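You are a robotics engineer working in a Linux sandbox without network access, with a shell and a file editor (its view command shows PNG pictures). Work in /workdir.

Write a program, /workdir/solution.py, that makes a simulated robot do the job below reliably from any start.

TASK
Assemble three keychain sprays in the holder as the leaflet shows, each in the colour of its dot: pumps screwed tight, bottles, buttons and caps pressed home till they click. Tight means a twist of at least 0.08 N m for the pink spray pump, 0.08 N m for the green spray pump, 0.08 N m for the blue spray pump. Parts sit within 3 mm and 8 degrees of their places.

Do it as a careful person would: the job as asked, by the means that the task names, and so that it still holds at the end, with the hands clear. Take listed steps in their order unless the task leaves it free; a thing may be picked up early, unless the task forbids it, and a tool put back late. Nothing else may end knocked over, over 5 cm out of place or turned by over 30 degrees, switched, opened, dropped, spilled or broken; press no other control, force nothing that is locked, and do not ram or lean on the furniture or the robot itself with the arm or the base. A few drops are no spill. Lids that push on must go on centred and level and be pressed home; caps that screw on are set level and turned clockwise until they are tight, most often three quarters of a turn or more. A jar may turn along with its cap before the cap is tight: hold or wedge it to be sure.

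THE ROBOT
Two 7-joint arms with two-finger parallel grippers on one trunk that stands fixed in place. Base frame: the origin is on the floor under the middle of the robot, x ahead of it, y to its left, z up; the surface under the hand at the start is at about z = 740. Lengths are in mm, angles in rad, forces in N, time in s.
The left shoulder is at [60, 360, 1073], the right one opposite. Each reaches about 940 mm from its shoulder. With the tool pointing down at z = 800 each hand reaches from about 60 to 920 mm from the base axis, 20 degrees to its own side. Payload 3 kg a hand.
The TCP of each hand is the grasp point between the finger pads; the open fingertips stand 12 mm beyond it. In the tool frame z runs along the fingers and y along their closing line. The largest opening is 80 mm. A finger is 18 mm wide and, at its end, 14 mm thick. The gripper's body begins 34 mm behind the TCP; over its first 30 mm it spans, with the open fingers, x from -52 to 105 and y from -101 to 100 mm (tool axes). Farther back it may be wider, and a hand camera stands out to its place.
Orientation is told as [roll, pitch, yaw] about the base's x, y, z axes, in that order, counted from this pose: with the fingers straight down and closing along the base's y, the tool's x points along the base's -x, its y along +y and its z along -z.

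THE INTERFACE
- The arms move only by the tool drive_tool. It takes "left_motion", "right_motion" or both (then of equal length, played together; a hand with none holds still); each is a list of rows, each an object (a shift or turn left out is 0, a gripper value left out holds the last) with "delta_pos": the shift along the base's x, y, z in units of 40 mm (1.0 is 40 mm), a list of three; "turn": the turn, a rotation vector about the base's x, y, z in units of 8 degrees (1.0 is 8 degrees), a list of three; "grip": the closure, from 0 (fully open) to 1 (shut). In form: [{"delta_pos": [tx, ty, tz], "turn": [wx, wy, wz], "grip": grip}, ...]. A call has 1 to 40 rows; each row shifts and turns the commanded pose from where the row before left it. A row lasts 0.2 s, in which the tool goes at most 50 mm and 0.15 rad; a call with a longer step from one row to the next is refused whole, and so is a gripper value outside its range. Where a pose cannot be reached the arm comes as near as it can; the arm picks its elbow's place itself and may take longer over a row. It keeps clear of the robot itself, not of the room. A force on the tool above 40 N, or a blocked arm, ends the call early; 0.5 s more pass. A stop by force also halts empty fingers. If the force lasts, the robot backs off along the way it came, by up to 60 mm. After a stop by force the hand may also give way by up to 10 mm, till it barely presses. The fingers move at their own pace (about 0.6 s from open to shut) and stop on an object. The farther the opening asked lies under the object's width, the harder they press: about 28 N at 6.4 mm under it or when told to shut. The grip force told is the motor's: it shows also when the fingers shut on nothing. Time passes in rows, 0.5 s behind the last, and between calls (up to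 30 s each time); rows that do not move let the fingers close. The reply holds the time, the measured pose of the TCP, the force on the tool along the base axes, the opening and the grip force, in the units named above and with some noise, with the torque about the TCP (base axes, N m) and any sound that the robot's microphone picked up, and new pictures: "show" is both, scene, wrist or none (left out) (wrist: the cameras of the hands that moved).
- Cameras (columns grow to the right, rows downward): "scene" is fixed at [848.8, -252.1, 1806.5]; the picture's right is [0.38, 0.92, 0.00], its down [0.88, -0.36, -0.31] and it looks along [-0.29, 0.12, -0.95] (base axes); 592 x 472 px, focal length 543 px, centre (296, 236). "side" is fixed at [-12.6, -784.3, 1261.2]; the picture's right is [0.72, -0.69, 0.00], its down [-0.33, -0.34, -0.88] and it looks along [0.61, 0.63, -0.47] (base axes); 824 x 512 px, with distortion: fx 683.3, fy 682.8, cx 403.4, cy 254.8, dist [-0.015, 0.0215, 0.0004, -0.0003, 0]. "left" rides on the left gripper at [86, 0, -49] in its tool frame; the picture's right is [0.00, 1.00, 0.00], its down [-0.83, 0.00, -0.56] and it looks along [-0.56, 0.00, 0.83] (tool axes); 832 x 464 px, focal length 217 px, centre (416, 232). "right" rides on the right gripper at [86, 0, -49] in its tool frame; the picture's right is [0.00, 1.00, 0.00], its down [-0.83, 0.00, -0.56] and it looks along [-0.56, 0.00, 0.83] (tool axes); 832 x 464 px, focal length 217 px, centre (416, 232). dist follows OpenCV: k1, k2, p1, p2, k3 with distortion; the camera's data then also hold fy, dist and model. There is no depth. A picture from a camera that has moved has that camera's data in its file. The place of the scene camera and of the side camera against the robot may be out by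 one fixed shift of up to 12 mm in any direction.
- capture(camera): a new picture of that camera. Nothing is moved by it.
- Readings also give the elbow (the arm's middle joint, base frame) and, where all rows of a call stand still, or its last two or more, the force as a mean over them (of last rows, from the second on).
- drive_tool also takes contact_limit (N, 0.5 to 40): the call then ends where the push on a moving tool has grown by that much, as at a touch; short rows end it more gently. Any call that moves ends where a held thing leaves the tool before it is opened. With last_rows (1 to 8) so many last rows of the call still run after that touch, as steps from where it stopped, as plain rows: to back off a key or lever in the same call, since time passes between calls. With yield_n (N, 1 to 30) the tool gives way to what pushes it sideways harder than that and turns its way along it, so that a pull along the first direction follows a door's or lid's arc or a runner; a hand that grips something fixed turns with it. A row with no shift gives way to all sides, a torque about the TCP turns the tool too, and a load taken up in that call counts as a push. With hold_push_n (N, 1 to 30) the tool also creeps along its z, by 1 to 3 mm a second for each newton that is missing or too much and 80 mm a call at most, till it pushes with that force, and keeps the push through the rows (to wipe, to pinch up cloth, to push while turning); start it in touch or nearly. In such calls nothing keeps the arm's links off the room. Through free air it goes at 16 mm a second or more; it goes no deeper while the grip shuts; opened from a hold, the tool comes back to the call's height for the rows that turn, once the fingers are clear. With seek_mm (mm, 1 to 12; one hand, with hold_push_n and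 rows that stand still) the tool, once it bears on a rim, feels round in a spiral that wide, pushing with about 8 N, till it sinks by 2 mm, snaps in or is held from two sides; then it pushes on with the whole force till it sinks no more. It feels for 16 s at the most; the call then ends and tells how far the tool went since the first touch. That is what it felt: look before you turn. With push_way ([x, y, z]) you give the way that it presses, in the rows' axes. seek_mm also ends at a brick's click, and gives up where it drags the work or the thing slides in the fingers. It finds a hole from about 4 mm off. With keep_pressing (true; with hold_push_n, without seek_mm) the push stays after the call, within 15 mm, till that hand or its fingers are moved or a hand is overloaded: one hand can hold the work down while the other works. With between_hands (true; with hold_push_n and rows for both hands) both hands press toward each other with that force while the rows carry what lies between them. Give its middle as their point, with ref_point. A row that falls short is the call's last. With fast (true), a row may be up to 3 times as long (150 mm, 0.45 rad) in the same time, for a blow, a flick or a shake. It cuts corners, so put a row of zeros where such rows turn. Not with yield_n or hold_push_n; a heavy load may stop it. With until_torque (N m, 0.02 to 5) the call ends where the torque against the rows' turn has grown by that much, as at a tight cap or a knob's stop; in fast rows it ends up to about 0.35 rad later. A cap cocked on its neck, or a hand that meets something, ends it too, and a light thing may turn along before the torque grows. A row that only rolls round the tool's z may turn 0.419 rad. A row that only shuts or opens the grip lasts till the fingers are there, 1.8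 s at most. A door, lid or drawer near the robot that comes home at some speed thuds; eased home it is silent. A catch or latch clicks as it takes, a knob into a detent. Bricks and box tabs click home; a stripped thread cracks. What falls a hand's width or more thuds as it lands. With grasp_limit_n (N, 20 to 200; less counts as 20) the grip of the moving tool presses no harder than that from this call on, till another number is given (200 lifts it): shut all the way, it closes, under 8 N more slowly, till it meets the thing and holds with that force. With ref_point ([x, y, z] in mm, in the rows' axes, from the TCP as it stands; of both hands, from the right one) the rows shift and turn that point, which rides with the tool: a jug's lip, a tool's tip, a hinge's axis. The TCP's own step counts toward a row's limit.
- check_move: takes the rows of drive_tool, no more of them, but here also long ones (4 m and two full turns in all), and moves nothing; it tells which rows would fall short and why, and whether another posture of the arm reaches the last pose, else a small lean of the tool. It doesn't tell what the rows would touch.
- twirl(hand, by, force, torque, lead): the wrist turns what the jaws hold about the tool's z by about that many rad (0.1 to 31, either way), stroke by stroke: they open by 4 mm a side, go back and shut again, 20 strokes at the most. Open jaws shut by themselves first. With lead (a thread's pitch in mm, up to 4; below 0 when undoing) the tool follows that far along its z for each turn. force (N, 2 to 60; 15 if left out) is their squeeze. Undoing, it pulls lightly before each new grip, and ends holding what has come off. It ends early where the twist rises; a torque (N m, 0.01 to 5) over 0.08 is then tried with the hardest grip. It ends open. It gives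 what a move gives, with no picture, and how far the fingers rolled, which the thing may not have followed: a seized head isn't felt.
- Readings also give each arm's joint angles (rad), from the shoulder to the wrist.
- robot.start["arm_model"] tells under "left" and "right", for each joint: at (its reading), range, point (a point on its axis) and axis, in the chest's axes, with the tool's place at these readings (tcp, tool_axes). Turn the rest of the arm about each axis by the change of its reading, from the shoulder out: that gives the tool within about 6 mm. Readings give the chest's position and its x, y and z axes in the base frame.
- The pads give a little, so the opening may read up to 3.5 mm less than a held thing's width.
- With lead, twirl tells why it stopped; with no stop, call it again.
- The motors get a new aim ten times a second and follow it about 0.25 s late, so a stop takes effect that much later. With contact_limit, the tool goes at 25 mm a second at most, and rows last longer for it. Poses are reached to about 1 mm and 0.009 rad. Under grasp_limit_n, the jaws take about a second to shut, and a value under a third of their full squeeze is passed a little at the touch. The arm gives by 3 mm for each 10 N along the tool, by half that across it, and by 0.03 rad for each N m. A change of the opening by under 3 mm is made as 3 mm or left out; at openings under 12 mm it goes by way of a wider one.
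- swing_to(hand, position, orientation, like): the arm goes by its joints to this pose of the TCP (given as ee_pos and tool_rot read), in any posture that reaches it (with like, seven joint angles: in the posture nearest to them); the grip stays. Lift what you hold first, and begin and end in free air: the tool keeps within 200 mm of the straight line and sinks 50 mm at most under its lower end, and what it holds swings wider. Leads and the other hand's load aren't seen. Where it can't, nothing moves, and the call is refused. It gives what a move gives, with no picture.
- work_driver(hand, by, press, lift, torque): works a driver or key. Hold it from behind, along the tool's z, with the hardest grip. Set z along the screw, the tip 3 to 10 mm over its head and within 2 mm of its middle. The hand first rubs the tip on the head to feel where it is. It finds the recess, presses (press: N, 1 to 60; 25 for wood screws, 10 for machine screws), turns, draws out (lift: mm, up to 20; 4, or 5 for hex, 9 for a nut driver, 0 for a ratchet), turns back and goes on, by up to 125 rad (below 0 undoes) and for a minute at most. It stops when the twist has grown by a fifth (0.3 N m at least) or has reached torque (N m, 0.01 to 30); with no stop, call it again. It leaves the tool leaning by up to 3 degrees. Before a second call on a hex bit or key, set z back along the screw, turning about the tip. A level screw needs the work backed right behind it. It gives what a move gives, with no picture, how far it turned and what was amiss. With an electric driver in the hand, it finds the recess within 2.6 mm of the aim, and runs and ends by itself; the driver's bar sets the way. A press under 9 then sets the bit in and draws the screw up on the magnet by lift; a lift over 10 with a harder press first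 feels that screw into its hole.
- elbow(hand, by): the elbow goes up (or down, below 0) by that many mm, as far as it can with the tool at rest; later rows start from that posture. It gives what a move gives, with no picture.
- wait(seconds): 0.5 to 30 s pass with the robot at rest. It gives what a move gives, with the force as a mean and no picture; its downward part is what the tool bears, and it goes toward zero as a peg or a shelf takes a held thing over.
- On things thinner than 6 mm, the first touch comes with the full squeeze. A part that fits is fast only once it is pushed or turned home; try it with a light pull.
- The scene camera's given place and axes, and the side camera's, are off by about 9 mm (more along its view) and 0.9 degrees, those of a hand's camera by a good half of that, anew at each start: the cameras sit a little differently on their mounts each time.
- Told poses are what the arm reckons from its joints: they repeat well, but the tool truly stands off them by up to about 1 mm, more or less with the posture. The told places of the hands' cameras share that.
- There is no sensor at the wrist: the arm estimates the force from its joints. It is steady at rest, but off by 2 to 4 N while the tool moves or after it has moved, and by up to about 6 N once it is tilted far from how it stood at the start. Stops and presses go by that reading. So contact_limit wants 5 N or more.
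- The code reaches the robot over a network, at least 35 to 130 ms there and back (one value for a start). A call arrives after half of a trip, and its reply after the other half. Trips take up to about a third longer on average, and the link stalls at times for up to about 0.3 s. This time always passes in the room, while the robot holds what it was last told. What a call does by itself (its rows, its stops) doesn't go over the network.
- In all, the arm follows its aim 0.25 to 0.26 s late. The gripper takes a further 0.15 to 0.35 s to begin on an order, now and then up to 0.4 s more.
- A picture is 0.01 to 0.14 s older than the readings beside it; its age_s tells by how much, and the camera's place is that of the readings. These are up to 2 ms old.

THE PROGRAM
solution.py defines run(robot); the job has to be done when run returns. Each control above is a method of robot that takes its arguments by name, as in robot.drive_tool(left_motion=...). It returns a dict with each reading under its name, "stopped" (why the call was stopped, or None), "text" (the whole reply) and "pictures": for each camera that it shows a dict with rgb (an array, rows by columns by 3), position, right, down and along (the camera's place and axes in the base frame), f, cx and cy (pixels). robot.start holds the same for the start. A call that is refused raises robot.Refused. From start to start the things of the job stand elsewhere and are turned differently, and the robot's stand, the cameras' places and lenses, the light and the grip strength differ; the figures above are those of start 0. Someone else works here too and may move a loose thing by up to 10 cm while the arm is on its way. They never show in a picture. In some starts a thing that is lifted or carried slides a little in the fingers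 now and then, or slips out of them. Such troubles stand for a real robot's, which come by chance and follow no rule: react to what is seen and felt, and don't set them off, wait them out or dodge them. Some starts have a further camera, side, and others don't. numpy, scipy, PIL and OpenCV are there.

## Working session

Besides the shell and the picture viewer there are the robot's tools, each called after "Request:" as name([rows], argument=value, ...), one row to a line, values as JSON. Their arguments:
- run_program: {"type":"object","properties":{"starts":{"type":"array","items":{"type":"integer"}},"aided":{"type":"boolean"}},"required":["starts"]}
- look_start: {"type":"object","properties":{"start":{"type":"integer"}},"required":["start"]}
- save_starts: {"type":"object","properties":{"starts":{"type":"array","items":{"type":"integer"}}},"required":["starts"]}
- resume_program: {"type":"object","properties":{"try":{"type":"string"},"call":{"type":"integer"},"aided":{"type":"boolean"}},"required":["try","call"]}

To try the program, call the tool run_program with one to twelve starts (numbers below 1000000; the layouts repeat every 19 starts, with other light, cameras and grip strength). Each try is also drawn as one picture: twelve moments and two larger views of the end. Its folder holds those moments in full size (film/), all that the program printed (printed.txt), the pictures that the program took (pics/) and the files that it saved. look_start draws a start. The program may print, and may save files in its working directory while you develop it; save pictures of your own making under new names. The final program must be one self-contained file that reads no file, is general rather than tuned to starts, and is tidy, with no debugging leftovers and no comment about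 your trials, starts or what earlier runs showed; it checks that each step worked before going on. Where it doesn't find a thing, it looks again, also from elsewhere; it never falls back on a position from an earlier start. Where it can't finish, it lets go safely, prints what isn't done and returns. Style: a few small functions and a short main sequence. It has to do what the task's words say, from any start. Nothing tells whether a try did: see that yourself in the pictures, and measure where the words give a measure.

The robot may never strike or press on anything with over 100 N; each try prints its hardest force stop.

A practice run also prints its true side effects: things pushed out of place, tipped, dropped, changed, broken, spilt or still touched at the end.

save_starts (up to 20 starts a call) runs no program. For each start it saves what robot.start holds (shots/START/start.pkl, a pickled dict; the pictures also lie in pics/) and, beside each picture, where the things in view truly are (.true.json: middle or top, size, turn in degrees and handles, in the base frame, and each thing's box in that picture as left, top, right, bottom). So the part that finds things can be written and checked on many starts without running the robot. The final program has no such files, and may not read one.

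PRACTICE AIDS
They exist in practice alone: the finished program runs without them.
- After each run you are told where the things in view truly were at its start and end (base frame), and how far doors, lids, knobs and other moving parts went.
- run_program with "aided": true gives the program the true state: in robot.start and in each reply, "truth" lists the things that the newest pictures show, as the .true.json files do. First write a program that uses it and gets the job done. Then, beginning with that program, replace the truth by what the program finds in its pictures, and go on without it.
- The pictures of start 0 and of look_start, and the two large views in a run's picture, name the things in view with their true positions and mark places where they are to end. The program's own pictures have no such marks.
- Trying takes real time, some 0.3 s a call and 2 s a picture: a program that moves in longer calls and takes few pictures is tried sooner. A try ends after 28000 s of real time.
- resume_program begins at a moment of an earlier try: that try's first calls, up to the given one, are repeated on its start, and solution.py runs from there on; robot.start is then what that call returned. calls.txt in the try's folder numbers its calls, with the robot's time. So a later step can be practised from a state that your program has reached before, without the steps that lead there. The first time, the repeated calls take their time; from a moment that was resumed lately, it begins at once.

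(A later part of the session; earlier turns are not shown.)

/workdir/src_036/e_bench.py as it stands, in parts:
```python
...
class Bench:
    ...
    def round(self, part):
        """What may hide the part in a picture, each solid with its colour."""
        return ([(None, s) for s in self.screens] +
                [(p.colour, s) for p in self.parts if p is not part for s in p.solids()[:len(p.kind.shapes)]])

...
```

Request:
run_program(starts=[221,222,223,224,225,226,227,232,233,234,235,237])

```text
start 221: the program ran to its end; ended at 1336 s after 783 calls; force stops 0; side effects: none; picture: runs/036_start221/film.png
truly, at the start (base frame, mm): pink bottle bumper middle [547.0, 420.0, 756.0], turned 95.0 degrees; pink key ring collar middle [543.0, 351.0, 762.0], turned -180.0 degrees; green bottle bumper middle [552.0, 120.0, 759.0], turned -33.0 degrees; green key ring collar middle [543.0, 211.0, 762.0], turned -180.0 degrees; blue bottle bumper middle [719.0, -14.0, 759.0], turned 79.0 degrees; blue key ring collar middle [543.0, 281.0, 762.0], turned -180.0 degrees; pink mini bottle middle [710.0, 276.0, 765.0], turned -49.0 degrees; pink spray pump middle [652.0, -419.0, 751.0], turned -92.0 degrees; pink spray button middle [451.0, -375.0, 746.0], turned -138.0 degrees; pink dust cap middle [485.0, 84.0, 760.0], turned -44.0 degrees; green mini bottle middle [620.0, 366.0, 765.0], turned -51.0 degrees; green spray pump middle [560.0, 37.0, 760.0], turned 138.0 degrees; green spray button middle [665.0, -160.0, 754.0], turned -126.0 degrees; green dust cap middle [567.0, -235.0, 760.0], turned -84.0 degrees; blue mini bottle middle [774.0, 382.0, 763.0], turned 0.0 degrees; blue spray pump middle [600.0, -150.0, 760.0], turned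 102.0 degrees
truly, at the end (base frame, mm): pink bottle bumper middle [641.0, 86.0, 769.0], turned 90.0 degrees; pink key ring collar middle [628.0, 87.0, 829.0], turned -180.0 degrees; green bottle bumper middle [642.0, 7.0, 769.0], turned 0.0 degrees; green key ring collar middle [630.0, 7.0, 830.0], turned -179.0 degrees; blue bottle bumper middle [641.0, -73.0, 769.0], turned 90.0 degrees; blue key ring collar middle [630.0, -74.0, 830.0], turned -178.0 degrees; pink mini bottle middle [641.0, 86.0, 802.0], turned 90.0 degrees; pink spray pump middle [641.0, 86.0, 814.0], turned 29.0 degrees; pink spray button middle [641.0, 86.0, 861.0], turned -89.0 degrees; pink dust cap middle [641.0, 86.0, 860.0], turned -43.0 degrees; green mini bottle middle [642.0, 7.0, 802.0], turned -180.0 degrees; green spray pump middle [642.0, 7.0, 814.0], turned 92.0 degrees; green spray button middle [642.0, 7.0, 861.0], turned -89.0 degrees; green dust cap middle [642.0, 7.0, 860.0], turned -84.0 degrees; blue mini bottle middle [641.0, -73.0, 802.0], turned -180.0 degrees; blue spray pump middle [641.0, -73.0, 814.0], turned -92.0 degrees
Trouble: the blue button is not where it was

start 222: the program ran to its end; ended at 1854 s after 1128 calls; force stops 0; side effects: none; picture: runs/036_start222/film.png
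truly, at the start (base frame, mm): pink bottle bumper middle [622.0, 389.0, 759.0], turned -158.0 degrees; pink key ring collar middle [443.0, 351.0, 762.0], turned -180.0 degrees; green bottle bumper middle [583.0, 276.0, 759.0], turned 15.0 degrees; green key ring collar middle [443.0, 211.0, 762.0], turned -180.0 degrees; blue bottle bumper middle [642.0, 115.0, 759.0], turned -13.0 degrees; blue key ring collar middle [443.0, 281.0, 762.0], turned -180.0 degrees; pink mini bottle middle [658.0, 23.0, 765.0], turned 22.0 degrees; pink spray pump middle [387.0, -152.0, 760.0], turned 151.0 degrees; pink spray button middle [585.0, -198.0, 754.0], turned 144.0 degrees; pink dust cap middle [493.0, -304.0, 760.0], turned -19.0 degrees; green mini bottle middle [368.0, 316.0, 764.0], turned -180.0 degrees; green spray pump middle [394.0, -398.0, 760.0], turned -167.0 degrees; green spray button middle [565.0, -367.0, 754.0], turned -95.0 degrees; green dust cap middle [625.0, -123.0, 760.0], turned 151.0 degrees; blue mini bottle middle [511.0, 224.0, 765.0], turned -102.0 degrees; blue spray pump middle [521.0, -388.0, 760.0], turned -140.0 degrees
truly, at the end (base frame, mm): pink bottle bumper middle [541.0, 86.0, 769.0], turned -91.0 degrees; pink key ring collar middle [529.0, 87.0, 830.0], turned 179.0 degrees; green bottle bumper middle [541.0, 7.0, 769.0], turned 0.0 degrees; green key ring collar middle [529.0, 6.0, 830.0], turned -180.0 degrees; blue bottle bumper middle [542.0, -73.0, 769.0], turned 0.0 degrees; blue key ring collar middle [530.0, -74.0, 829.0], turned 179.0 degrees; pink mini bottle middle [541.0, 86.0, 802.0], turned 89.0 degrees; pink spray pump middle [541.0, 86.0, 814.0], turned -93.0 degrees; pink spray button middle [541.0, 86.0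, 861.0], turned -89.0 degrees; pink dust cap middle [541.0, 86.0, 860.0], turned -21.0 degrees; green mini bottle middle [541.0, 7.0, 802.0], turned -180.0 degrees; green spray pump middle [541.0, 7.0, 814.0], turned -82.0 degrees; green spray button middle [541.0, 7.0, 861.0], turned -91.0 degrees; green dust cap middle [541.0, 7.0, 860.0], turned 151.0 degrees; blue mini bottle middle [542.0, -73.0, 802.0], turned -180.0 degrees; blue spray pump middle [542.0, -73.0, 814.0], turned -92.0 degrees
Trouble: the pink button does not go on
Trouble: the green button has been moved
Trouble: the green button has been moved
Trouble: the blue button is not on its seat

start 223: the program ran to its end; ended at 1438 s after 825 calls; force stops 0; side effects: none; picture: runs/036_start223/film.png
truly, at the start (base frame, mm): pink bottle bumper middle [465.0, 40.0, 757.0], turned -162.0 degrees; pink key ring collar middle [543.0, 351.0, 762.0], turned -180.0 degrees; green bottle bumper middle [561.0, 75.0, 759.0], turned -9.0 degrees; green key ring collar middle [543.0, 211.0, 762.0], turned -180.0 degrees; blue bottle bumper middle [740.0, 113.0, 759.0], turned 24.0 degrees; blue key ring collar middle [543.0, 281.0, 762.0], turned -180.0 degrees; pink mini bottle middle [481.0, 393.0, 765.0], turned 165.0 degrees; pink spray pump middle [532.0, -104.0, 760.0], turned 114.0 degrees; pink spray button middle [493.0, -150.0, 754.0], turned 108.0 degrees; pink dust cap middle [776.0, -314.0, 752.0], turned 137.0 degrees; green mini bottle middle [655.0, 414.0, 764.0], turned 90.0 degrees; green spray pump middle [570.0, -197.0, 760.0], turned 14.0 degrees; green spray button middle [615.0, -304.0, 754.0], turned 61.0 degrees; green dust cap middle [690.0,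 -376.0, 760.0], turned -159.0 degrees; blue mini bottle middle [565.0, 420.0, 762.0], turned 91.0 degrees; blue spray pump middle [478.0, -266.0, 752.0], turned -37.0 degrees
truly, at the end (base frame, mm): pink bottle bumper middle [642.0, 87.0, 769.0], turned -90.0 degrees; pink key ring collar middle [630.0, 86.0, 830.0], turned -179.0 degrees; green bottle bumper middle [642.0, 7.0, 769.0], turned 0.0 degrees; green key ring collar middle [630.0, 7.0, 830.0], turned 178.0 degrees; blue bottle bumper middle [642.0, -74.0, 769.0], turned 0.0 degrees; blue key ring collar middle [630.0, -74.0, 830.0], turned -180.0 degrees; pink mini bottle middle [641.0, 87.0, 802.0], turned 90.0 degrees; pink spray pump middle [641.0, 87.0, 814.0], turned -85.0 degrees; pink spray button middle [641.0, 87.0, 861.0], turned -86.0 degrees; pink dust cap middle [641.0, 87.0, 860.0], turned 137.0 degrees; green mini bottle middle [642.0, 7.0, 802.0], turned 179.0 degrees; green spray pump middle [642.0, 7.0, 815.0], turned 92.0 degrees; green spray button middle [642.0, 7.0, 861.0], turned -93.0 degrees; green dust cap middle [642.0, 7.0, 860.0], turned 172.0 degrees; blue mini bottle middle [642.0, -74.0, 802.0], turned -180.0 degrees; blue spray pump middle [642.0, -74.0, 814.0], turned -93.0 degrees
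Trouble: the green collar slipped out of the hand

start 224: the program ran to its end; ended at 1601 s after 923 calls; force stops 0; side effects: none; picture: runs/036_start224/film.png
truly, at the start (base frame, mm): pink bottle bumper middle [526.0, 37.0, 759.0], turned 111.0 degrees; pink key ring collar middle [593.0, 351.0, 762.0], turned 180.0 degrees; green bottle bumper middle [558.0, 140.0, 759.0], turned -105.0 degrees; green key ring collar middle [593.0, 211.0, 762.0], turned -180.0 degrees; blue bottle bumper middle [559.0, -29.0, 759.0], turned -36.0 degrees; blue key ring collar middle [593.0, 281.0, 762.0], turned -180.0 degrees; pink mini bottle middle [604.0, 71.0, 765.0], turned 110.0 degrees; pink spray pump middle [825.0, -96.0, 751.0], turned -7.0 degrees; pink spray button middle [587.0, 27.0, 754.0], turned -136.0 degrees; pink dust cap middle [757.0, -134.0, 760.0], turned 166.0 degrees; green mini bottle middle [681.0, 296.0, 765.0], turned 25.0 degrees; green spray pump middle [743.0, -399.0, 760.0], turned -158.0 degrees; green spray button middle [543.0, -350.0, 754.0], turned -42.0 degrees; green dust cap middle [503.0, -101.0, 751.0], turned -90.0 degrees; blue mini bottle middle [849.0, 264.0, 757.0], turned 17.0 degrees; blue spray pump middle [620.0, -313.0, 760.0], turned 123.0 degrees
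truly, at the end (base frame, mm): pink bottle bumper middle [691.0, 86.0, 769.0], turned 91.0 degrees; pink key ring collar middle [679.0, 85.0, 830.0], turned -179.0 degrees; green bottle bumper middle [691.0, 5.0, 769.0], turned -90.0 degrees; green key ring collar middle [678.0, 5.0, 829.0], turned -180.0 degrees; blue bottle bumper middle [691.0, -74.0, 769.0], turned -90.0 degrees; blue key ring collar middle [679.0, -74.0, 830.0], turned 180.0 degrees; pink mini bottle middle [691.0, 86.0, 802.0], turned 91.0 degrees; pink spray pump middle [691.0, 86.0, 814.0], turned -33.0 degrees; pink dust cap middle [691.0, 86.0, 860.0], turned 166.0 degrees; green mini bottle middle [691.0, 5.0, 802.0], turned 180.0 degrees; green spray pump middle [691.0, 5.0, 814.0], turned -124.0 degrees; green spray button middle [691.0, 5.0, 861.0], turned -88.0 degrees; green dust cap middle [691.0, 5.0, 860.0], turned 166.0 degrees; blue mini bottle middle [691.0, -74.0, 802.0], turned 90.0 degrees; blue spray pump middle [691.0, -74.0, 814.0], turned -89.0 degrees; blue spray button middle [691.0, -74.0, 861.0], turned -91.0 degrees
Trouble: the blue bottle slipped out of the hand

start 225: the program ran to its end; ended at 1570 s after 916 calls; force stops 0; side effects: none; picture: runs/036_start225/film.png
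truly, at the start (base frame, mm): pink bottle bumper middle [428.0, 488.0, 759.0], turned 172.0 degrees; pink key ring collar middle [493.0, 451.0, 762.0], turned -180.0 degrees; green bottle bumper middle [421.0, 270.0, 758.0], turned -129.0 degrees; green key ring collar middle [493.0, 311.0, 762.0], turned -180.0 degrees; blue bottle bumper middle [692.0, 190.0, 759.0], turned -4.0 degrees; blue key ring collar middle [493.0, 381.0, 762.0], turned -180.0 degrees; pink mini bottle middle [669.0, 30.0, 765.0], turned 166.0 degrees; pink spray pump middle [577.0, -120.0, 760.0], turned 52.0 degrees; pink spray button middle [457.0, -183.0, 754.0], turned 120.0 degrees; pink dust cap middle [457.0, 146.0, 760.0], turned -87.0 degrees; green mini bottle middle [480.0, 503.0, 765.0], turned 85.0 degrees; green spray pump middle [618.0, -266.0, 760.0], turned 146.0 degrees; green spray button middle [722.0, -82.0, 747.0], turned -88.0 degrees; green dust cap middle [665.0, -291.0, 760.0], turned -146.0 degrees; blue mini bottle middle [458.0, 200.0, 765.0], turned 142.0 degrees; blue spray pump middle [456.0, -49.0, 760.0], turned 127.0 degrees
truly, at the end (base frame, mm): pink bottle bumper middle [591.0, 186.0, 769.0], turned 179.0 degrees; pink key ring collar middle [577.0, 186.0, 829.0], turned 179.0 degrees; green bottle bumper middle [591.0, 107.0, 769.0], turned 179.0 degrees; green key ring collar middle [578.0, 106.0, 830.0], turned 179.0 degrees; blue bottle bumper middle [591.0, 26.0, 769.0], turned 1.0 degrees; blue key ring collar middle [578.0, 26.0, 829.0], turned -179.0 degrees; pink mini bottle middle [591.0, 186.0, 802.0], turned 89.0 degrees; pink spray pump middle [591.0, 186.0, 814.0], turned -63.0 degrees; pink spray button middle [591.0, 186.0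, 861.0], turned -91.0 degrees; pink dust cap middle [591.0, 186.0, 860.0], turned -88.0 degrees; green mini bottle middle [591.0, 107.0, 802.0], turned 179.0 degrees; green spray pump middle [591.0, 107.0, 814.0], turned -91.0 degrees; green dust cap middle [591.0, 107.0, 860.0], turned -141.0 degrees; blue mini bottle middle [591.0, 26.0, 802.0], turned -179.0 degrees; blue spray pump middle [591.0, 26.0, 814.0], turned -88.0 degrees; blue spray button middle [591.0, 26.0, 861.0], turned -90.0 degrees
Trouble: the right hand met something

start 226: the program ran to its end; ended at 1442 s after 825 calls; force stops 0; side effects: none; picture: runs/036_start226/film.png
truly, at the start (base frame, mm): pink bottle bumper middle [823.0, 265.0, 757.0], turned 174.0 degrees; pink key ring collar middle [593.0, 351.0, 762.0], turned -180.0 degrees; green bottle bumper middle [520.0, 176.0, 758.0], turned 123.0 degrees; green key ring collar middle [593.0, 211.0, 762.0], turned -180.0 degrees; blue bottle bumper middle [515.0, 279.0, 757.0], turned 109.0 degrees; blue key ring collar middle [593.0, 281.0, 762.0], turned -180.0 degrees; pink mini bottle middle [675.0, 191.0, 765.0], turned -32.0 degrees; pink spray pump middle [561.0, -82.0, 760.0], turned 92.0 degrees; pink spray button middle [592.0, -235.0, 754.0], turned -87.0 degrees; pink dust cap middle [638.0, -234.0, 760.0], turned 6.0 degrees; green mini bottle middle [725.0, 338.0, 765.0], turned 73.0 degrees; green spray pump middle [761.0, 121.0, 760.0], turned 160.0 degrees; green spray button middle [776.0, -157.0, 754.0], turned -177.0 degrees; green dust cap middle [749.0, -12.0, 760.0], turned 165.0 degrees; blue mini bottle middle [835.0, 341.0, 761.0], turned 0.0 degrees; blue spray pump middle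 [740.0, -324.0, 760.0], turned -175.0 degrees
truly, at the end (base frame, mm): pink bottle bumper middle [694.0, 88.0, 769.0], turned -179.0 degrees; pink key ring collar middle [683.0, 87.0, 830.0], turned -178.0 degrees; green bottle bumper middle [695.0, 8.0, 769.0], turned 91.0 degrees; green key ring collar middle [682.0, 8.0, 830.0], turned -179.0 degrees; blue bottle bumper middle [695.0, -72.0, 769.0], turned -180.0 degrees; blue key ring collar middle [684.0, -72.0, 830.0], turned -179.0 degrees; pink mini bottle middle [694.0, 88.0, 802.0], turned 91.0 degrees; pink spray pump middle [694.0, 88.0, 815.0], turned -82.0 degrees; pink spray button middle [694.0, 88.0, 861.0], turned -88.0 degrees; pink dust cap middle [694.0, 88.0, 860.0], turned 6.0 degrees; green mini bottle middle [695.0, 8.0, 802.0], turned -179.0 degrees; green spray pump middle [695.0, 8.0, 814.0], turned 92.0 degrees; green spray button middle [695.0, 8.0, 861.0], turned -86.0 degrees; green dust cap middle [695.0, 8.0, 860.0], turned 166.0 degrees; blue mini bottle middle [695.0, -72.0, 802.0], turned -179.0 degrees; blue spray pump middle [695.0, -72.0, 814.0], turned -33.0 degrees
Trouble: the fingers missed the blue pump

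start 227: the program ran to its end; ended at 1496 s after 849 calls; force stops 1, the hardest at 40 N; side effects: none; picture: runs/036_start227/film.png
truly, at the start (base frame, mm): pink bottle bumper middle [556.0, -15.0, 759.0], turned -38.0 degrees; pink key ring collar middle [543.0, 301.0, 762.0], turned -180.0 degrees; green bottle bumper middle [544.0, 59.0, 759.0], turned -21.0 degrees; green key ring collar middle [543.0, 161.0, 762.0], turned -180.0 degrees; blue bottle bumper middle [512.0, -112.0, 759.0], turned 175.0 degrees; blue key ring collar middle [543.0, 231.0, 762.0], turned -180.0 degrees; pink mini bottle middle [485.0, 69.0, 765.0], turned -4.0 degrees; pink spray pump middle [747.0, -509.0, 752.0], turned 132.0 degrees; pink spray button middle [677.0, -363.0, 754.0], turned 148.0 degrees; pink dust cap middle [566.0, -200.0, 760.0], turned 82.0 degrees; green mini bottle middle [731.0, 40.0, 765.0], turned 115.0 degrees; green spray pump middle [744.0, -208.0, 760.0], turned -93.0 degrees; green spray button middle [668.0, -414.0, 754.0], turned 149.0 degrees; green dust cap middle [736.0, -153.0, 760.0], turned 95.0 degrees; blue mini bottle middle [477.0, 203.0, 765.0], turned 164.0 degrees; blue spray pump middle [544.0, -285.0, 760.0], turned 173.0 degrees
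truly, at the end (base frame, mm): pink bottle bumper middle [642.0, 37.0, 769.0], turned 0.0 degrees; pink key ring collar middle [629.0, 37.0, 829.0], turned -180.0 degrees; green bottle bumper middle [641.0, -43.0, 769.0], turned -1.0 degrees; green key ring collar middle [628.0, -42.0, 829.0], turned 178.0 degrees; blue bottle bumper middle [640.0, -123.0, 769.0], turned 178.0 degrees; blue key ring collar middle [627.0, -122.0, 830.0], turned 179.0 degrees; pink mini bottle middle [642.0, 37.0, 802.0], turned 90.0 degrees; pink spray pump middle [642.0, 37.0, 814.0], turned 91.0 degrees; pink spray button middle [642.0, 37.0, 861.0], turned -89.0 degrees; pink dust cap middle [642.0, 37.0, 860.0], turned 85.0 degrees; green mini bottle middle [641.0, -43.0, 802.0], turned 179.0 degrees; green spray pump middle [641.0, -43.0, 814.0], turned -82.0 degrees; green spray button middle [641.0, -43.0, 861.0], turned -91.0 degrees; green dust cap middle [641.0, -43.0, 860.0], turned 91.0 degrees; blue mini bottle middle [640.0, -123.0, 802.0], turned 178.0 degrees; blue spray pump middle [640.0, -123.0, 814.0], turned -118.0 degrees
Trouble: the pink bumper has been moved

start 232: the program ran to its end; ended at 1659 s after 950 calls; force stops 0; side effects: none; picture: runs/036_start232/film.png
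truly, at the start (base frame, mm): pink bottle bumper middle [464.0, 511.0, 758.0], turned -178.0 degrees; pink key ring collar middle [443.0, 451.0, 762.0], turned -180.0 degrees; green bottle bumper middle [630.0, 373.0, 759.0], turned -89.0 degrees; green key ring collar middle [443.0, 311.0, 762.0], turned -180.0 degrees; blue bottle bumper middle [640.0, 293.0, 759.0], turned -100.0 degrees; blue key ring collar middle [443.0, 381.0, 762.0], turned -180.0 degrees; pink mini bottle middle [358.0, 404.0, 761.0], turned -180.0 degrees; pink spray pump middle [634.0, -296.0, 760.0], turned 74.0 degrees; pink spray button middle [376.0, 31.0, 754.0], turned -47.0 degrees; pink dust cap middle [468.0, -321.0, 751.0], turned -10.0 degrees; green mini bottle middle [403.0, 498.0, 765.0], turned -39.0 degrees; green spray pump middle [428.0, -127.0, 760.0], turned 154.0 degrees; green spray button middle [639.0, -31.0, 754.0], turned 52.0 degrees; green dust cap middle [528.0, -129.0, 760.0], turned -40.0 degrees; blue mini bottle middle [617.0, 220.0, 765.0], turned -116.0 degrees; blue spray pump middle [465.0, -2.0, 764.0], turned 161.0 degrees
truly, at the end (base frame, mm): pink bottle bumper middle [541.0, 186.0, 769.0], turned 180.0 degrees; pink key ring collar middle [529.0, 186.0, 830.0], turned -178.0 degrees; green bottle bumper middle [541.0, 107.0, 769.0], turned -90.0 degrees; green key ring collar middle [528.0, 106.0, 829.0], turned -180.0 degrees; blue bottle bumper middle [540.0, 26.0, 769.0], turned -90.0 degrees; blue key ring collar middle [527.0, 26.0, 829.0], turned -180.0 degrees; pink mini bottle middle [541.0, 186.0, 802.0], turned 90.0 degrees; pink spray pump middle [541.0, 186.0, 814.0], turned -102.0 degrees; pink spray button middle [541.0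, 186.0, 861.0], turned -89.0 degrees; pink dust cap middle [541.0, 186.0, 860.0], turned -136.0 degrees; green mini bottle middle [541.0, 107.0, 802.0], turned -180.0 degrees; green spray pump middle [541.0, 107.0, 814.0], turned -87.0 degrees; green dust cap middle [541.0, 107.0, 860.0], turned -42.0 degrees; blue mini bottle middle [540.0, 26.0, 802.0], turned 179.0 degrees; blue spray pump middle [540.0, 26.0, 814.0], turned 90.0 degrees; blue spray button middle [540.0, 26.0, 861.0], turned -89.0 degrees
Trouble: the right hand met something

start 233: the program ran to its end; ended at 1276 s after 751 calls; force stops 0; side effects: none; picture: runs/036_start233/film.png
truly, at the start (base frame, mm): pink bottle bumper middle [628.0, 72.0, 759.0], turned 20.0 degrees; pink key ring collar middle [443.0, 351.0, 762.0], turned 180.0 degrees; green bottle bumper middle [423.0, 79.0, 759.0], turned 52.0 degrees; green key ring collar middle [443.0, 211.0, 762.0], turned -180.0 degrees; blue bottle bumper middle [614.0, -42.0, 759.0], turned -107.0 degrees; blue key ring collar middle [443.0, 281.0, 762.0], turned 180.0 degrees; pink mini bottle middle [409.0, 144.0, 765.0], turned -65.0 degrees; pink spray pump middle [496.0, -277.0, 758.0], turned 0.0 degrees; pink spray button middle [447.0, -71.0, 754.0], turned -26.0 degrees; pink dust cap middle [449.0, -137.0, 760.0], turned 41.0 degrees; green mini bottle middle [639.0, 158.0, 765.0], turned 11.0 degrees; green spray pump middle [567.0, -173.0, 760.0], turned -88.0 degrees; green spray button middle [448.0, -281.0, 754.0], turned -137.0 degrees; green dust cap middle [498.0, -175.0, 760.0], turned -179.0 degrees; blue mini bottle middle [504.0, 194.0, 765.0], turned -164.0 degrees; blue spray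 pump middle [399.0, -78.0, 760.0], turned -144.0 degrees
truly, at the end (base frame, mm): pink bottle bumper middle [541.0, 86.0, 769.0], turned 89.0 degrees; pink key ring collar middle [530.0, 86.0, 830.0], turned 177.0 degrees; green bottle bumper middle [541.0, 6.0, 769.0], turned 90.0 degrees; green key ring collar middle [529.0, 5.0, 830.0], turned -176.0 degrees; blue bottle bumper middle [541.0, -74.0, 769.0], turned -179.0 degrees; blue key ring collar middle [528.0, -74.0, 830.0], turned -179.0 degrees; pink mini bottle middle [541.0, 86.0, 802.0], turned 89.0 degrees; pink spray pump middle [541.0, 86.0, 814.0], turned -143.0 degrees; pink spray button middle [541.0, 86.0, 861.0], turned -91.0 degrees; pink dust cap middle [541.0, 86.0, 860.0], turned 40.0 degrees; green mini bottle middle [541.0, 6.0, 802.0], turned 180.0 degrees; green spray pump middle [541.0, 6.0, 814.0], turned -91.0 degrees; green spray button middle [541.0, 6.0, 861.0], turned -90.0 degrees; green dust cap middle [541.0, 6.0, 860.0], turned -179.0 degrees; blue mini bottle middle [541.0, -74.0, 802.0], turned -179.0 degrees; blue spray pump middle [541.0, -74.0, 814.0], turned -87.0 degrees
Trouble: the right arm has no free way

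start 234: the program ran to its end; ended at 1478 s after 876 calls; force stops 0; side effects: none; picture: runs/036_start234/film.png
truly, at the start (base frame, mm): pink bottle bumper middle [556.0, -6.0, 759.0], turned 37.0 degrees; pink key ring collar middle [543.0, 301.0, 762.0], turned 180.0 degrees; green bottle bumper middle [640.0, 197.0, 759.0], turned -64.0 degrees; green key ring collar middle [543.0, 161.0, 762.0], turned -180.0 degrees; blue bottle bumper middle [710.0, 49.0, 759.0], turned 171.0 degrees; blue key ring collar middle [543.0, 231.0, 762.0], turned -180.0 degrees; pink mini bottle middle [664.0, 309.0, 765.0], turned -29.0 degrees; pink spray pump middle [473.0, -258.0, 751.0], turned -154.0 degrees; pink spray button middle [754.0, -147.0, 754.0], turned 137.0 degrees; pink dust cap middle [482.0, 53.0, 760.0], turned 77.0 degrees; green mini bottle middle [745.0, -24.0, 765.0], turned -176.0 degrees; green spray pump middle [664.0, -217.0, 760.0], turned -167.0 degrees; green spray button middle [496.0, -122.0, 754.0], turned -62.0 degrees; green dust cap middle [559.0, -206.0, 760.0], turned 72.0 degrees; blue mini bottle middle [736.0, 329.0, 765.0], turned 64.0 degrees; blue spray pump middle [508.0, -408.0, 760.0], turned 32.0 degrees
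truly, at the end (base frame, mm): pink bottle bumper middle [642.0, 36.0, 769.0], turned 0.0 degrees; pink key ring collar middle [629.0, 37.0, 829.0], turned 179.0 degrees; green bottle bumper middle [641.0, -44.0, 769.0], turned 0.0 degrees; green key ring collar middle [629.0, -44.0, 830.0], turned 179.0 degrees; blue bottle bumper middle [641.0, -124.0, 769.0], turned 180.0 degrees; blue key ring collar middle [628.0, -122.0, 830.0], turned 178.0 degrees; pink mini bottle middle [642.0, 36.0, 802.0], turned 90.0 degrees; pink spray pump middle [642.0, 36.0, 814.0], turned -148.0 degrees; pink spray button middle [642.0, 36.0, 861.0], turned -90.0 degrees; pink dust cap middle [642.0, 36.0, 860.0], turned 79.0 degrees; green mini bottle middle [641.0, -44.0, 802.0], turned -180.0 degrees; green spray pump middle [641.0, -44.0, 814.0], turned -88.0 degrees; green spray button middle [641.0, -44.0, 861.0], turned -91.0 degrees; green dust cap middle [641.0, -44.0, 860.0], turned 70.0 degrees; blue mini bottle middle [641.0, -124.0, 802.0], turned -180.0 degrees; blue spray pump middle [641.0, -124.0, 814.0], turned -113.0 degrees
Trouble: the fingers missed the pink bottle
Trouble: the fingers missed the pink bottle

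start 235: the program ran to its end; ended at 1348 s after 774 calls; force stops 0; side effects: none; picture: runs/036_start235/film.png
truly, at the start (base frame, mm): pink bottle bumper middle [505.0, 35.0, 759.0], turned -149.0 degrees; pink key ring collar middle [493.0, 301.0, 762.0], turned -180.0 degrees; green bottle bumper middle [674.0, 6.0, 759.0], turned 86.0 degrees; green key ring collar middle [493.0, 161.0, 762.0], turned -180.0 degrees; blue bottle bumper middle [439.0, 48.0, 759.0], turned -93.0 degrees; blue key ring collar middle [493.0, 231.0, 762.0], turned -180.0 degrees; pink mini bottle middle [513.0, 99.0, 765.0], turned 19.0 degrees; pink spray pump middle [636.0, -228.0, 760.0], turned 128.0 degrees; pink spray button middle [452.0, -2.0, 754.0], turned 48.0 degrees; pink dust cap middle [697.0, -191.0, 760.0], turned -12.0 degrees; green mini bottle middle [686.0, 96.0, 765.0], turned -13.0 degrees; green spray pump middle [500.0, -22.0, 760.0], turned 129.0 degrees; green spray button middle [476.0, -195.0, 754.0], turned -119.0 degrees; green dust cap middle [515.0, -381.0, 760.0], turned -80.0 degrees; blue mini bottle middle [561.0, 199.0, 765.0], turned -93.0 degrees; blue spray pump middle [677.0, -143.0, 760.0], turned 54.0 degrees
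truly, at the end (base frame, mm): pink bottle bumper middle [592.0, 37.0, 769.0], turned 180.0 degrees; pink key ring collar middle [578.0, 37.0, 829.0], turned -180.0 degrees; green bottle bumper middle [591.0, -43.0, 769.0], turned 91.0 degrees; green key ring collar middle [578.0, -44.0, 829.0], turned -178.0 degrees; blue bottle bumper middle [591.0, -124.0, 769.0], turned -89.0 degrees; blue key ring collar middle [579.0, -124.0, 830.0], turned -179.0 degrees; pink mini bottle middle [592.0, 37.0, 802.0], turned 90.0 degrees; pink spray pump middle [592.0, 37.0, 815.0], turned -61.0 degrees; pink spray button middle [592.0, 37.0, 861.0], turned -88.0 degrees; pink dust cap middle [592.0, 37.0, 860.0], turned -12.0 degrees; green mini bottle middle [591.0, -43.0, 802.0], turned -179.0 degrees; green spray pump middle [591.0, -43.0, 814.0], turned -86.0 degrees; green spray button middle [591.0, -43.0, 861.0], turned -91.0 degrees; green dust cap middle [591.0, -43.0, 860.0], turned -79.0 degrees; blue mini bottle middle [591.0, -124.0, 802.0], turned -179.0 degrees; blue spray pump middle [591.0, -124.0, 814.0], turned -89.0 degrees

start 237: the program ran to its end; ended at 1361 s after 775 calls; force stops 0; side effects: none; picture: runs/036_start237/film.png
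truly, at the start (base frame, mm): pink bottle bumper middle [476.0, 415.0, 757.0], turned -174.0 degrees; pink key ring collar middle [493.0, 351.0, 762.0], turned 180.0 degrees; green bottle bumper middle [676.0, 267.0, 759.0], turned -84.0 degrees; green key ring collar middle [493.0, 211.0, 762.0], turned -180.0 degrees; blue bottle bumper middle [657.0, 184.0, 759.0], turned -37.0 degrees; blue key ring collar middle [493.0, 281.0, 762.0], turned -180.0 degrees; pink mini bottle middle [452.0, -31.0, 765.0], turned -137.0 degrees; pink spray pump middle [707.0, -102.0, 760.0], turned 75.0 degrees; pink spray button middle [651.0, -60.0, 754.0], turned 175.0 degrees; pink dust cap middle [443.0, -341.0, 760.0], turned -54.0 degrees; green mini bottle middle [666.0, 35.0, 765.0], turned 32.0 degrees; green spray pump middle [706.0, -34.0, 763.0], turned -172.0 degrees; green spray button middle [541.0, -366.0, 754.0], turned 175.0 degrees; green dust cap middle [662.0, -123.0, 760.0], turned -98.0 degrees; blue mini bottle middle [458.0, 99.0, 765.0], turned 51.0 degrees; blue spray pump middle [362.0, -149.0, 752.0], turned 23.0 degrees
truly, at the end (base frame, mm): pink bottle bumper middle [591.0, 86.0, 769.0], turned -180.0 degrees; pink key ring collar middle [580.0, 88.0, 830.0], turned 180.0 degrees; green bottle bumper middle [591.0, 6.0, 769.0], turned -90.0 degrees; green key ring collar middle [578.0, 7.0, 829.0], turned -179.0 degrees; blue bottle bumper middle [591.0, -74.0, 769.0], turned -1.0 degrees; blue key ring collar middle [579.0, -75.0, 830.0], turned 179.0 degrees; pink mini bottle middle [591.0, 86.0, 802.0], turned -89.0 degrees; pink spray pump middle [591.0, 86.0, 814.0], turned -88.0 degrees; pink spray button middle [591.0, 86.0,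 861.0], turned -93.0 degrees; pink dust cap middle [591.0, 86.0, 860.0], turned -54.0 degrees; green mini bottle middle [591.0, 6.0, 802.0], turned -180.0 degrees; green spray pump middle [591.0, 6.0, 814.0], turned -86.0 degrees; green spray button middle [591.0, 6.0, 861.0], turned -90.0 degrees; green dust cap middle [591.0, 6.0, 860.0], turned -98.0 degrees; blue mini bottle middle [591.0, -74.0, 802.0], turned 179.0 degrees; blue spray pump middle [591.0, -74.0, 814.0], turned 91.0 degrees
```

```bash
cd /workdir; cat t67.py t68.py; python t67.py 036 221:641,-73 222:542,-73 223:642,-74 224:691,-74 225:591,26 226:695,-72 227:640,-123 232:540,26 233:541,-74 234:641,-124 235:591,-124 237:591,-74; cp /tmp/v.png /tmp/caps.png; python t68.py 036 221:641,-73 222:542,-73 223:642,-74 226:695,-72 227:640,-123 233:541,-74 234:641,-124 235:591,-124 237:591,-74; cp /tmp/v.png /tmp/buttons.png
```

```text
import sys,glob,json,os,re
import numpy as np, cv2
# blue stack crops from the last hand pictures of plain runs; argv: RUN start:x,y ...
run=sys.argv[1]
ims=[]
for a in sys.argv[2:]:
    s,xy=a.split(':'); x,y=map(float,xy.split(','))
    d=f'runs/{run}_start{s}/pics'
    fs=sorted(glob.glob(d+'/*_left.json')+glob.glob(d+'/*_right.json'),key=lambda f:int(os.path.basename(f).split('_')[0]))
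    best=None
    for f in fs[::-1][:14]:
        j=json.load(open(f))
        p=np.array(j['position']); X=np.array([x,y,840.])-p
        q=np.array([X@j['right'],X@j['down'],X@j['along']])
        if q[2]>20 and np.linalg.norm(X)<175 and abs(q[0]/q[2])<0.2:
            best=(f,j,q);break
    f,j,q=best
    u,v=q[:2]/q[2]*j['f']+(j['cx'],j['cy'])
    im=cv2.imread(f[:-5]+'.png'); r=48
    c=cv2.getRectSubPix(im,(2*r,2*r),(float(u),float(v)))
    c=cv2.resize(c,None,fx=3.3,fy=3.3,interpolation=cv2.INTER_CUBIC)
    cv2.putText(c,s+' '+os.path.basename(f)[:-5]+'/'+os.path.basename(fs[-1])[:4],(3,14),0,.5,(0,255,255),1)
    ims.append(c)
while len(ims)%4: ims.append(np.zeros_like(ims[0]))
cv2.imwrite('/tmp/v.png',np.vstack([np.hstack(ims[i:i+4]) for i in range(0,len(ims),4)]))
import sys,glob,json,os,re
import numpy as np, cv2
# last picture from the 'turn_to_dot' pose over the blue button; argv: RUN start:x,y ...
run=sys.argv[1]
ims=[]
for a in sys.argv[2:]:
    s,xy=a.split(':'); x,y=map(float,xy.split(','))
    d=f'runs/{run}_start{s}/pics'
    fs=sorted(glob.glob(d+'/*_left.json')+glob.glob(d+'/*_right.json'),key=lambda f:int(os.path.basename(f).split('_')[0]))
    best=None
    for f in fs[::-1]:
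        j=json.load(open(f))
        p=np.array(j['position']); X=np.array([x,y,861.])-p
        q=np.array([X@j['right'],X@j['down'],X@j['along']])
        if abs(X[0]-86)<7 and abs(X[1])<10 and abs(X[2]+77)<6:
            best=(f,j,q);break
    f,j,q=best
    u,v=q[:2]/q[2]*j['f']+(j['cx'],j['cy'])
    im=cv2.imread(f[:-5]+'.png'); r=48
    c=cv2.getRectSubPix(im,(2*r,2*r),(float(u),float(v)-15))
    c=cv2.resize(c,None,fx=3.3,fy=3.3,interpolation=cv2.INTER_CUBIC)
    cv2.putText(c,s+' '+os.path.basename(f)[:-5]+'/'+os.path.basename(fs[-1])[:4],(3,14),0,.5,(0,255,255),1)
    ims.append(c)
while len(ims)%4: ims.append(np.zeros_like(ims[0]))
cv2.imwrite('/tmp/v.png',np.vstack([np.hstack(ims[i:i+4]) for i in range(0,len(ims),4)]))
```

View /tmp/caps.png

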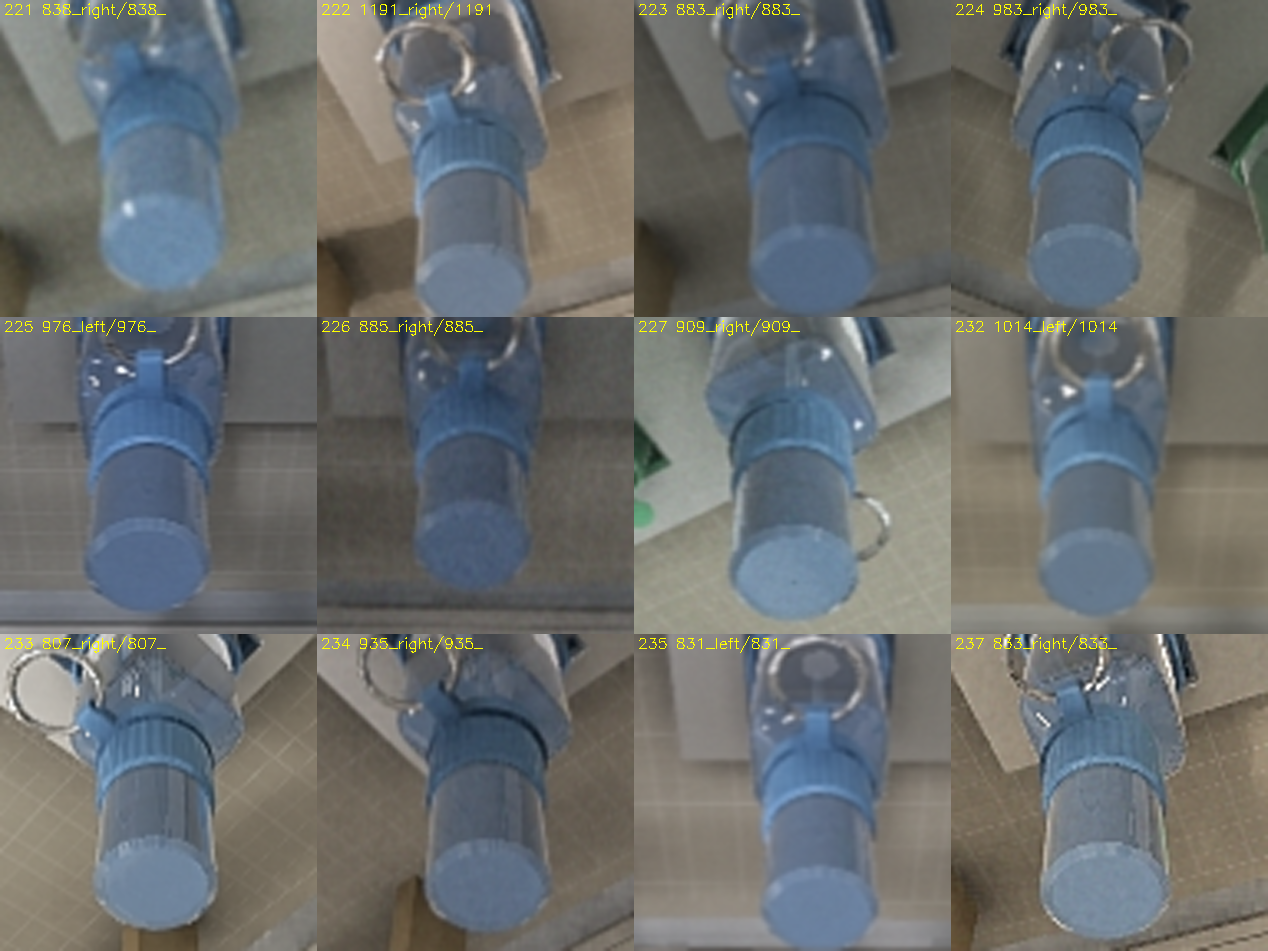

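View /tmp/buttons.png

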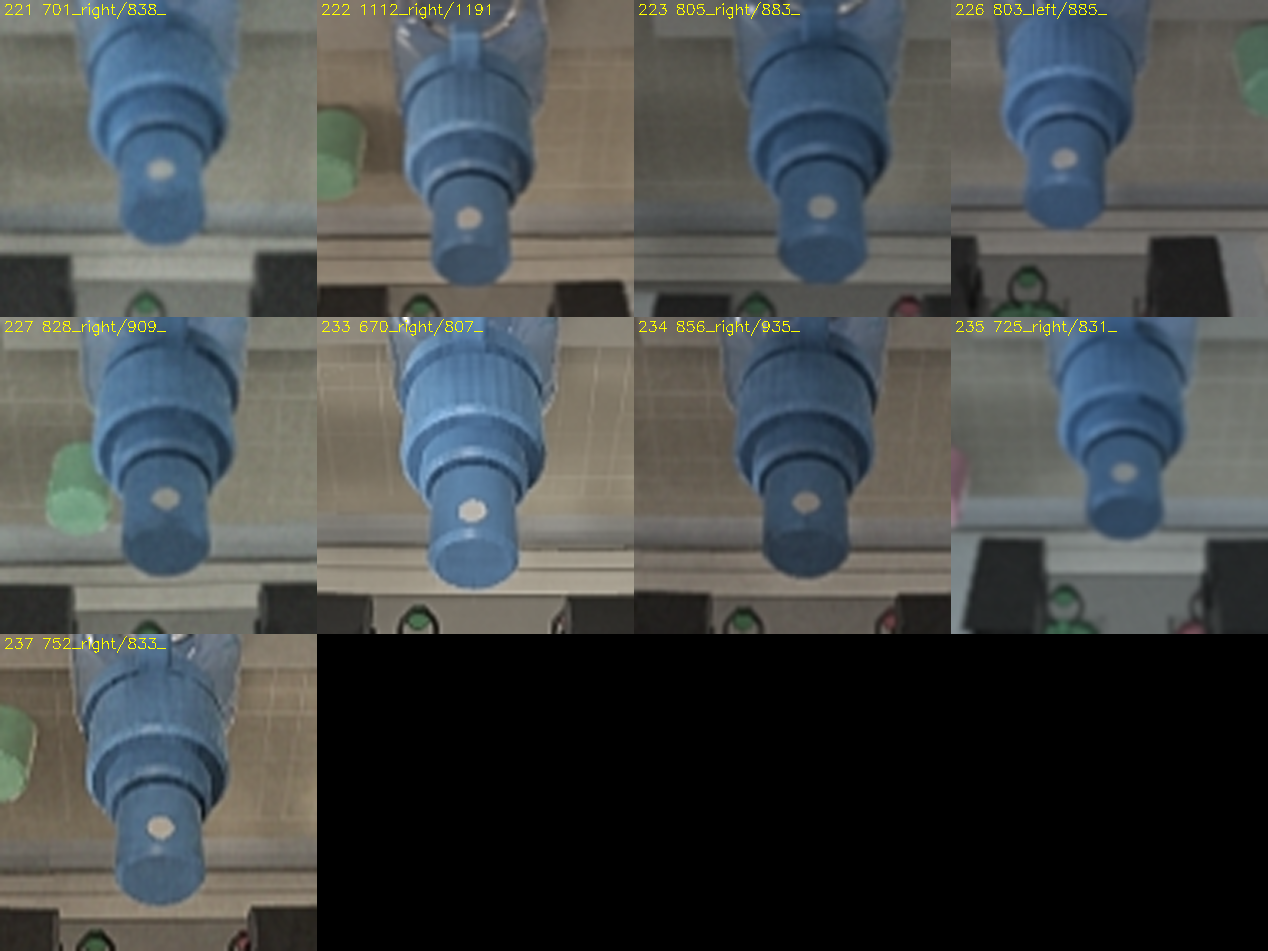

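```bash
cd /workdir; python t68.py 036 224:691,86 225:591,107 232:541,107; cp /tmp/v.png /tmp/b2.png; cat runs/036_start227/printed.txt; grep -v "^[0-9]* [0-9.]* s [a-z_]*$" runs/036_start227/calls.txt | head; cat runs/036_start222/printed.txt; cat pl.py pv.py t81.py
```

```text
Trouble: the pink bumper has been moved
Trouble: the pink button does not go on
Trouble: the green button has been moved
Trouble: the green button has been moved
Trouble: the blue button is not on its seat
import sys,glob,json,os
import numpy as np
d='runs/'+sys.argv[1]; a,b=int(sys.argv[2]),int(sys.argv[3])
fs=sorted(glob.glob(d+'/pics/*.json'),key=lambda f:int(os.path.basename(f).split('_')[0]))
for f in fs:
    n=int(os.path.basename(f).split('_')[0])
    if a<=n<=b:
        j=json.load(open(f)); print(os.path.basename(f)[:-5],j['position'],np.round(j['along'],2))
import sys,glob,json,os
import numpy as np, cv2
# crops round a point: RUN_start x,y,z radius n1 n2 ...
d='runs/'+sys.argv[1]+'/pics/'; P=np.array(list(map(float,sys.argv[2].split(',')))); r=int(sys.argv[3])
ims=[]
for n in sys.argv[4:]:
    f=glob.glob(d+f'{int(n):03d}_*.json')[0]; j=json.load(open(f))
    X=P-np.array(j['position']); q=np.array([X@j['right'],X@j['down'],X@j['along']])
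    u,v=q[:2]/q[2]*j['f']+(j['cx'],j['cy'])
    c=cv2.getRectSubPix(cv2.imread(f[:-5]+'.png'),(2*r,2*r),(float(u),float(v)))
    c=cv2.resize(c,(400,400),interpolation=cv2.INTER_CUBIC)
    cv2.putText(c,os.path.basename(f)[:-5],(3,14),0,.5,(0,255,255),1); ims.append(c)
while len(ims)%3: ims.append(np.zeros_like(ims[0]))
cv2.imwrite('/tmp/v.png',np.vstack([np.hstack(ims[i:i+3]) for i in range(0,len(ims),3)]))
from plain import *
P=Plain(sys.argv[1]); b=P.b; H=b.holder; print(H[:3,3],b.dots)
for n in P.ns:
    if not int(sys.argv[2])<=n<=int(sys.argv[3]): continue
    a,v=P.look(n); out=[]
    for c,(x,y,_) in b.dots.items():
        d=apply(H,(x,y,0)); px=dot_pixel(v,c,d,14)
        if px is not None: out.append(f'{c[0]} {(v.on_level(px,d[2])-d)[:2].round(1)}')
    if len(out)>0: print(n,a.name[0],v.tool[:3,3].round(),*out)
```

View /tmp/b2.png

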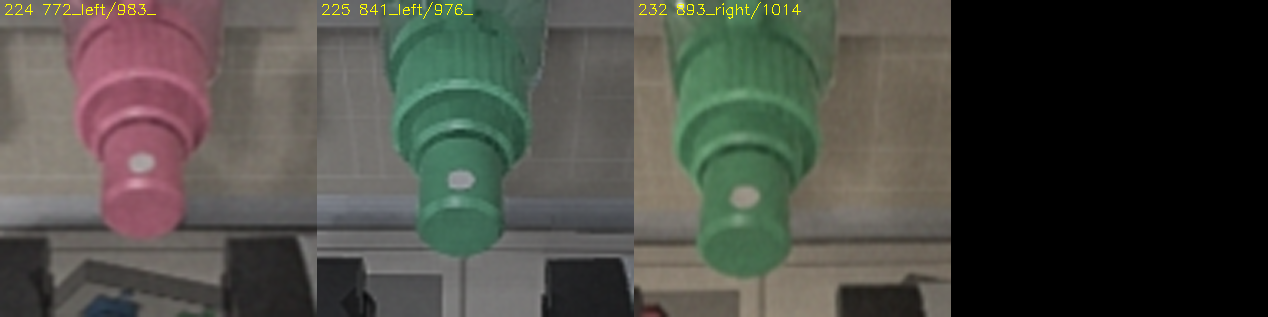

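View /workdir/runs/036_start222/film.png

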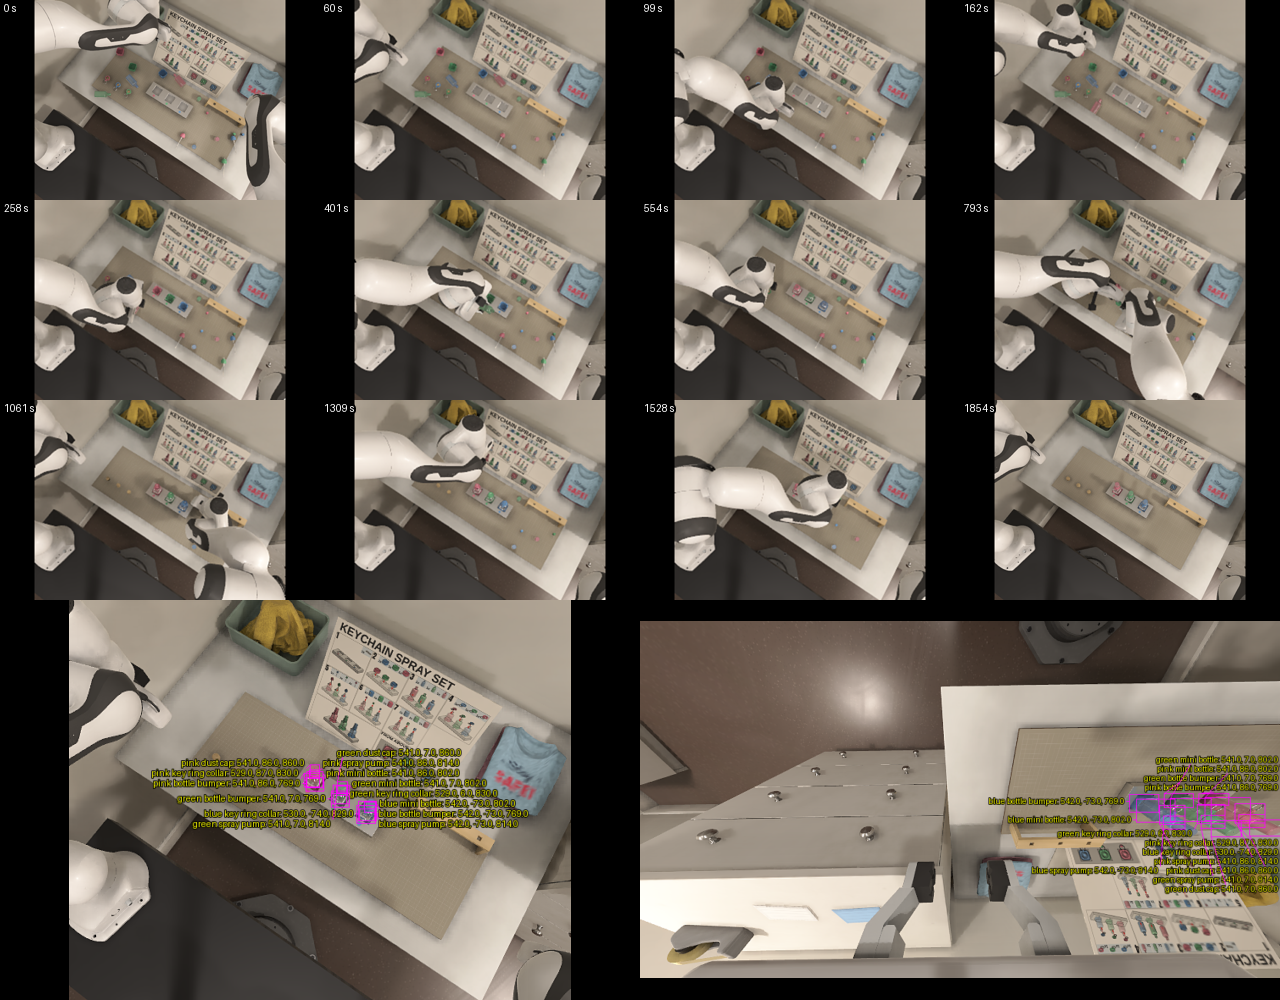

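```bash
cd /workdir; cat plain.py; ls runs/036_start227/pics | head -5; python - <<'E'
import re,collections
for s in (227,226,222):
    L=open(f'runs/036_start{s}/calls.txt').read().splitlines()
    print(s,len(L),collections.Counter(' '.join(l.split()[3:]) for l in L).most_common(12))
    t0=0
    for l in L:
        p=l.split(); t=float(p[1])
        if t-t0>6.5 and 'drive' in l: print('  ',l,round(t-t0,1))
        t0=t
E
```

```text
from offl import *
import os
class Plain:
    """offline bench for a run without the logger (needs save_starts)"""
    def __init__(s,run):
        s.d='runs/'+run+'/pics/'; st=pickle.load(open(f'shots/{run.split("start")[1]}/start.pkl','rb'))
        s.f=Fake(st); s.b=b=Bench(s.f); find_holder(b)
        s.ns=sorted(int(os.path.basename(f).split('_')[0]) for f in glob.glob(s.d+'*.json') if not os.path.basename(f).startswith('000'))
        V={'left':[],'right':[]}
        for n in s.ns:
            a,v=s.look(n,80)
            if a.name=='left' and V['right']: break
            V[a.name].append(v)
            if len(V['right'])==6: break
        measure_holder(b,[V['left'],V['right']]); s.first=V['left']+V['right']; b.P={str(p):p for p in b.parts}
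    def look(s,n,width=80):
        f=glob.glob(s.d+f'{n:03d}_*.json')[0]; p=json.load(open(f)); p['rgb']=cv2.imread(f[:-5]+'.png')[...,::-1]
        a=s.b.arms['right' in f]; s.f.capture=lambda camera:{'pictures':{camera:p}}
        T=camera_pose(p)@inv(a.mount)
        s.b.readings.update({a.name+'_ee_pos':T[:3,3],a.name+'_tool_rot':Rotation.from_matrix((T@DOWN)[:3,:3]).as_euler('xyz'),a.name+'_grip_width':width})
        return a,a.look()
    def fitted(s,kinds):
        for p in s.b.parts:
            if p.kind in kinds: p.pose,p.fitted=s.b.seat(p),True
000_left.json
000_left.png
000_right.json
000_right.png
000_scene.json
227 849 [('swing_to', 354), ('drive_tool', 326), ('capture', 166), ('twirl', 3)]
   380 636.4 s drive_tool 17.6
226 825 [('swing_to', 344), ('drive_tool', 319), ('capture', 159), ('twirl', 3)]
222 1128 [('drive_tool', 482), ('swing_to', 423), ('capture', 220), ('twirl', 3)]
   643 1151.7 s drive_tool 16.8
   668 1194.3 s drive_tool 16.7
```

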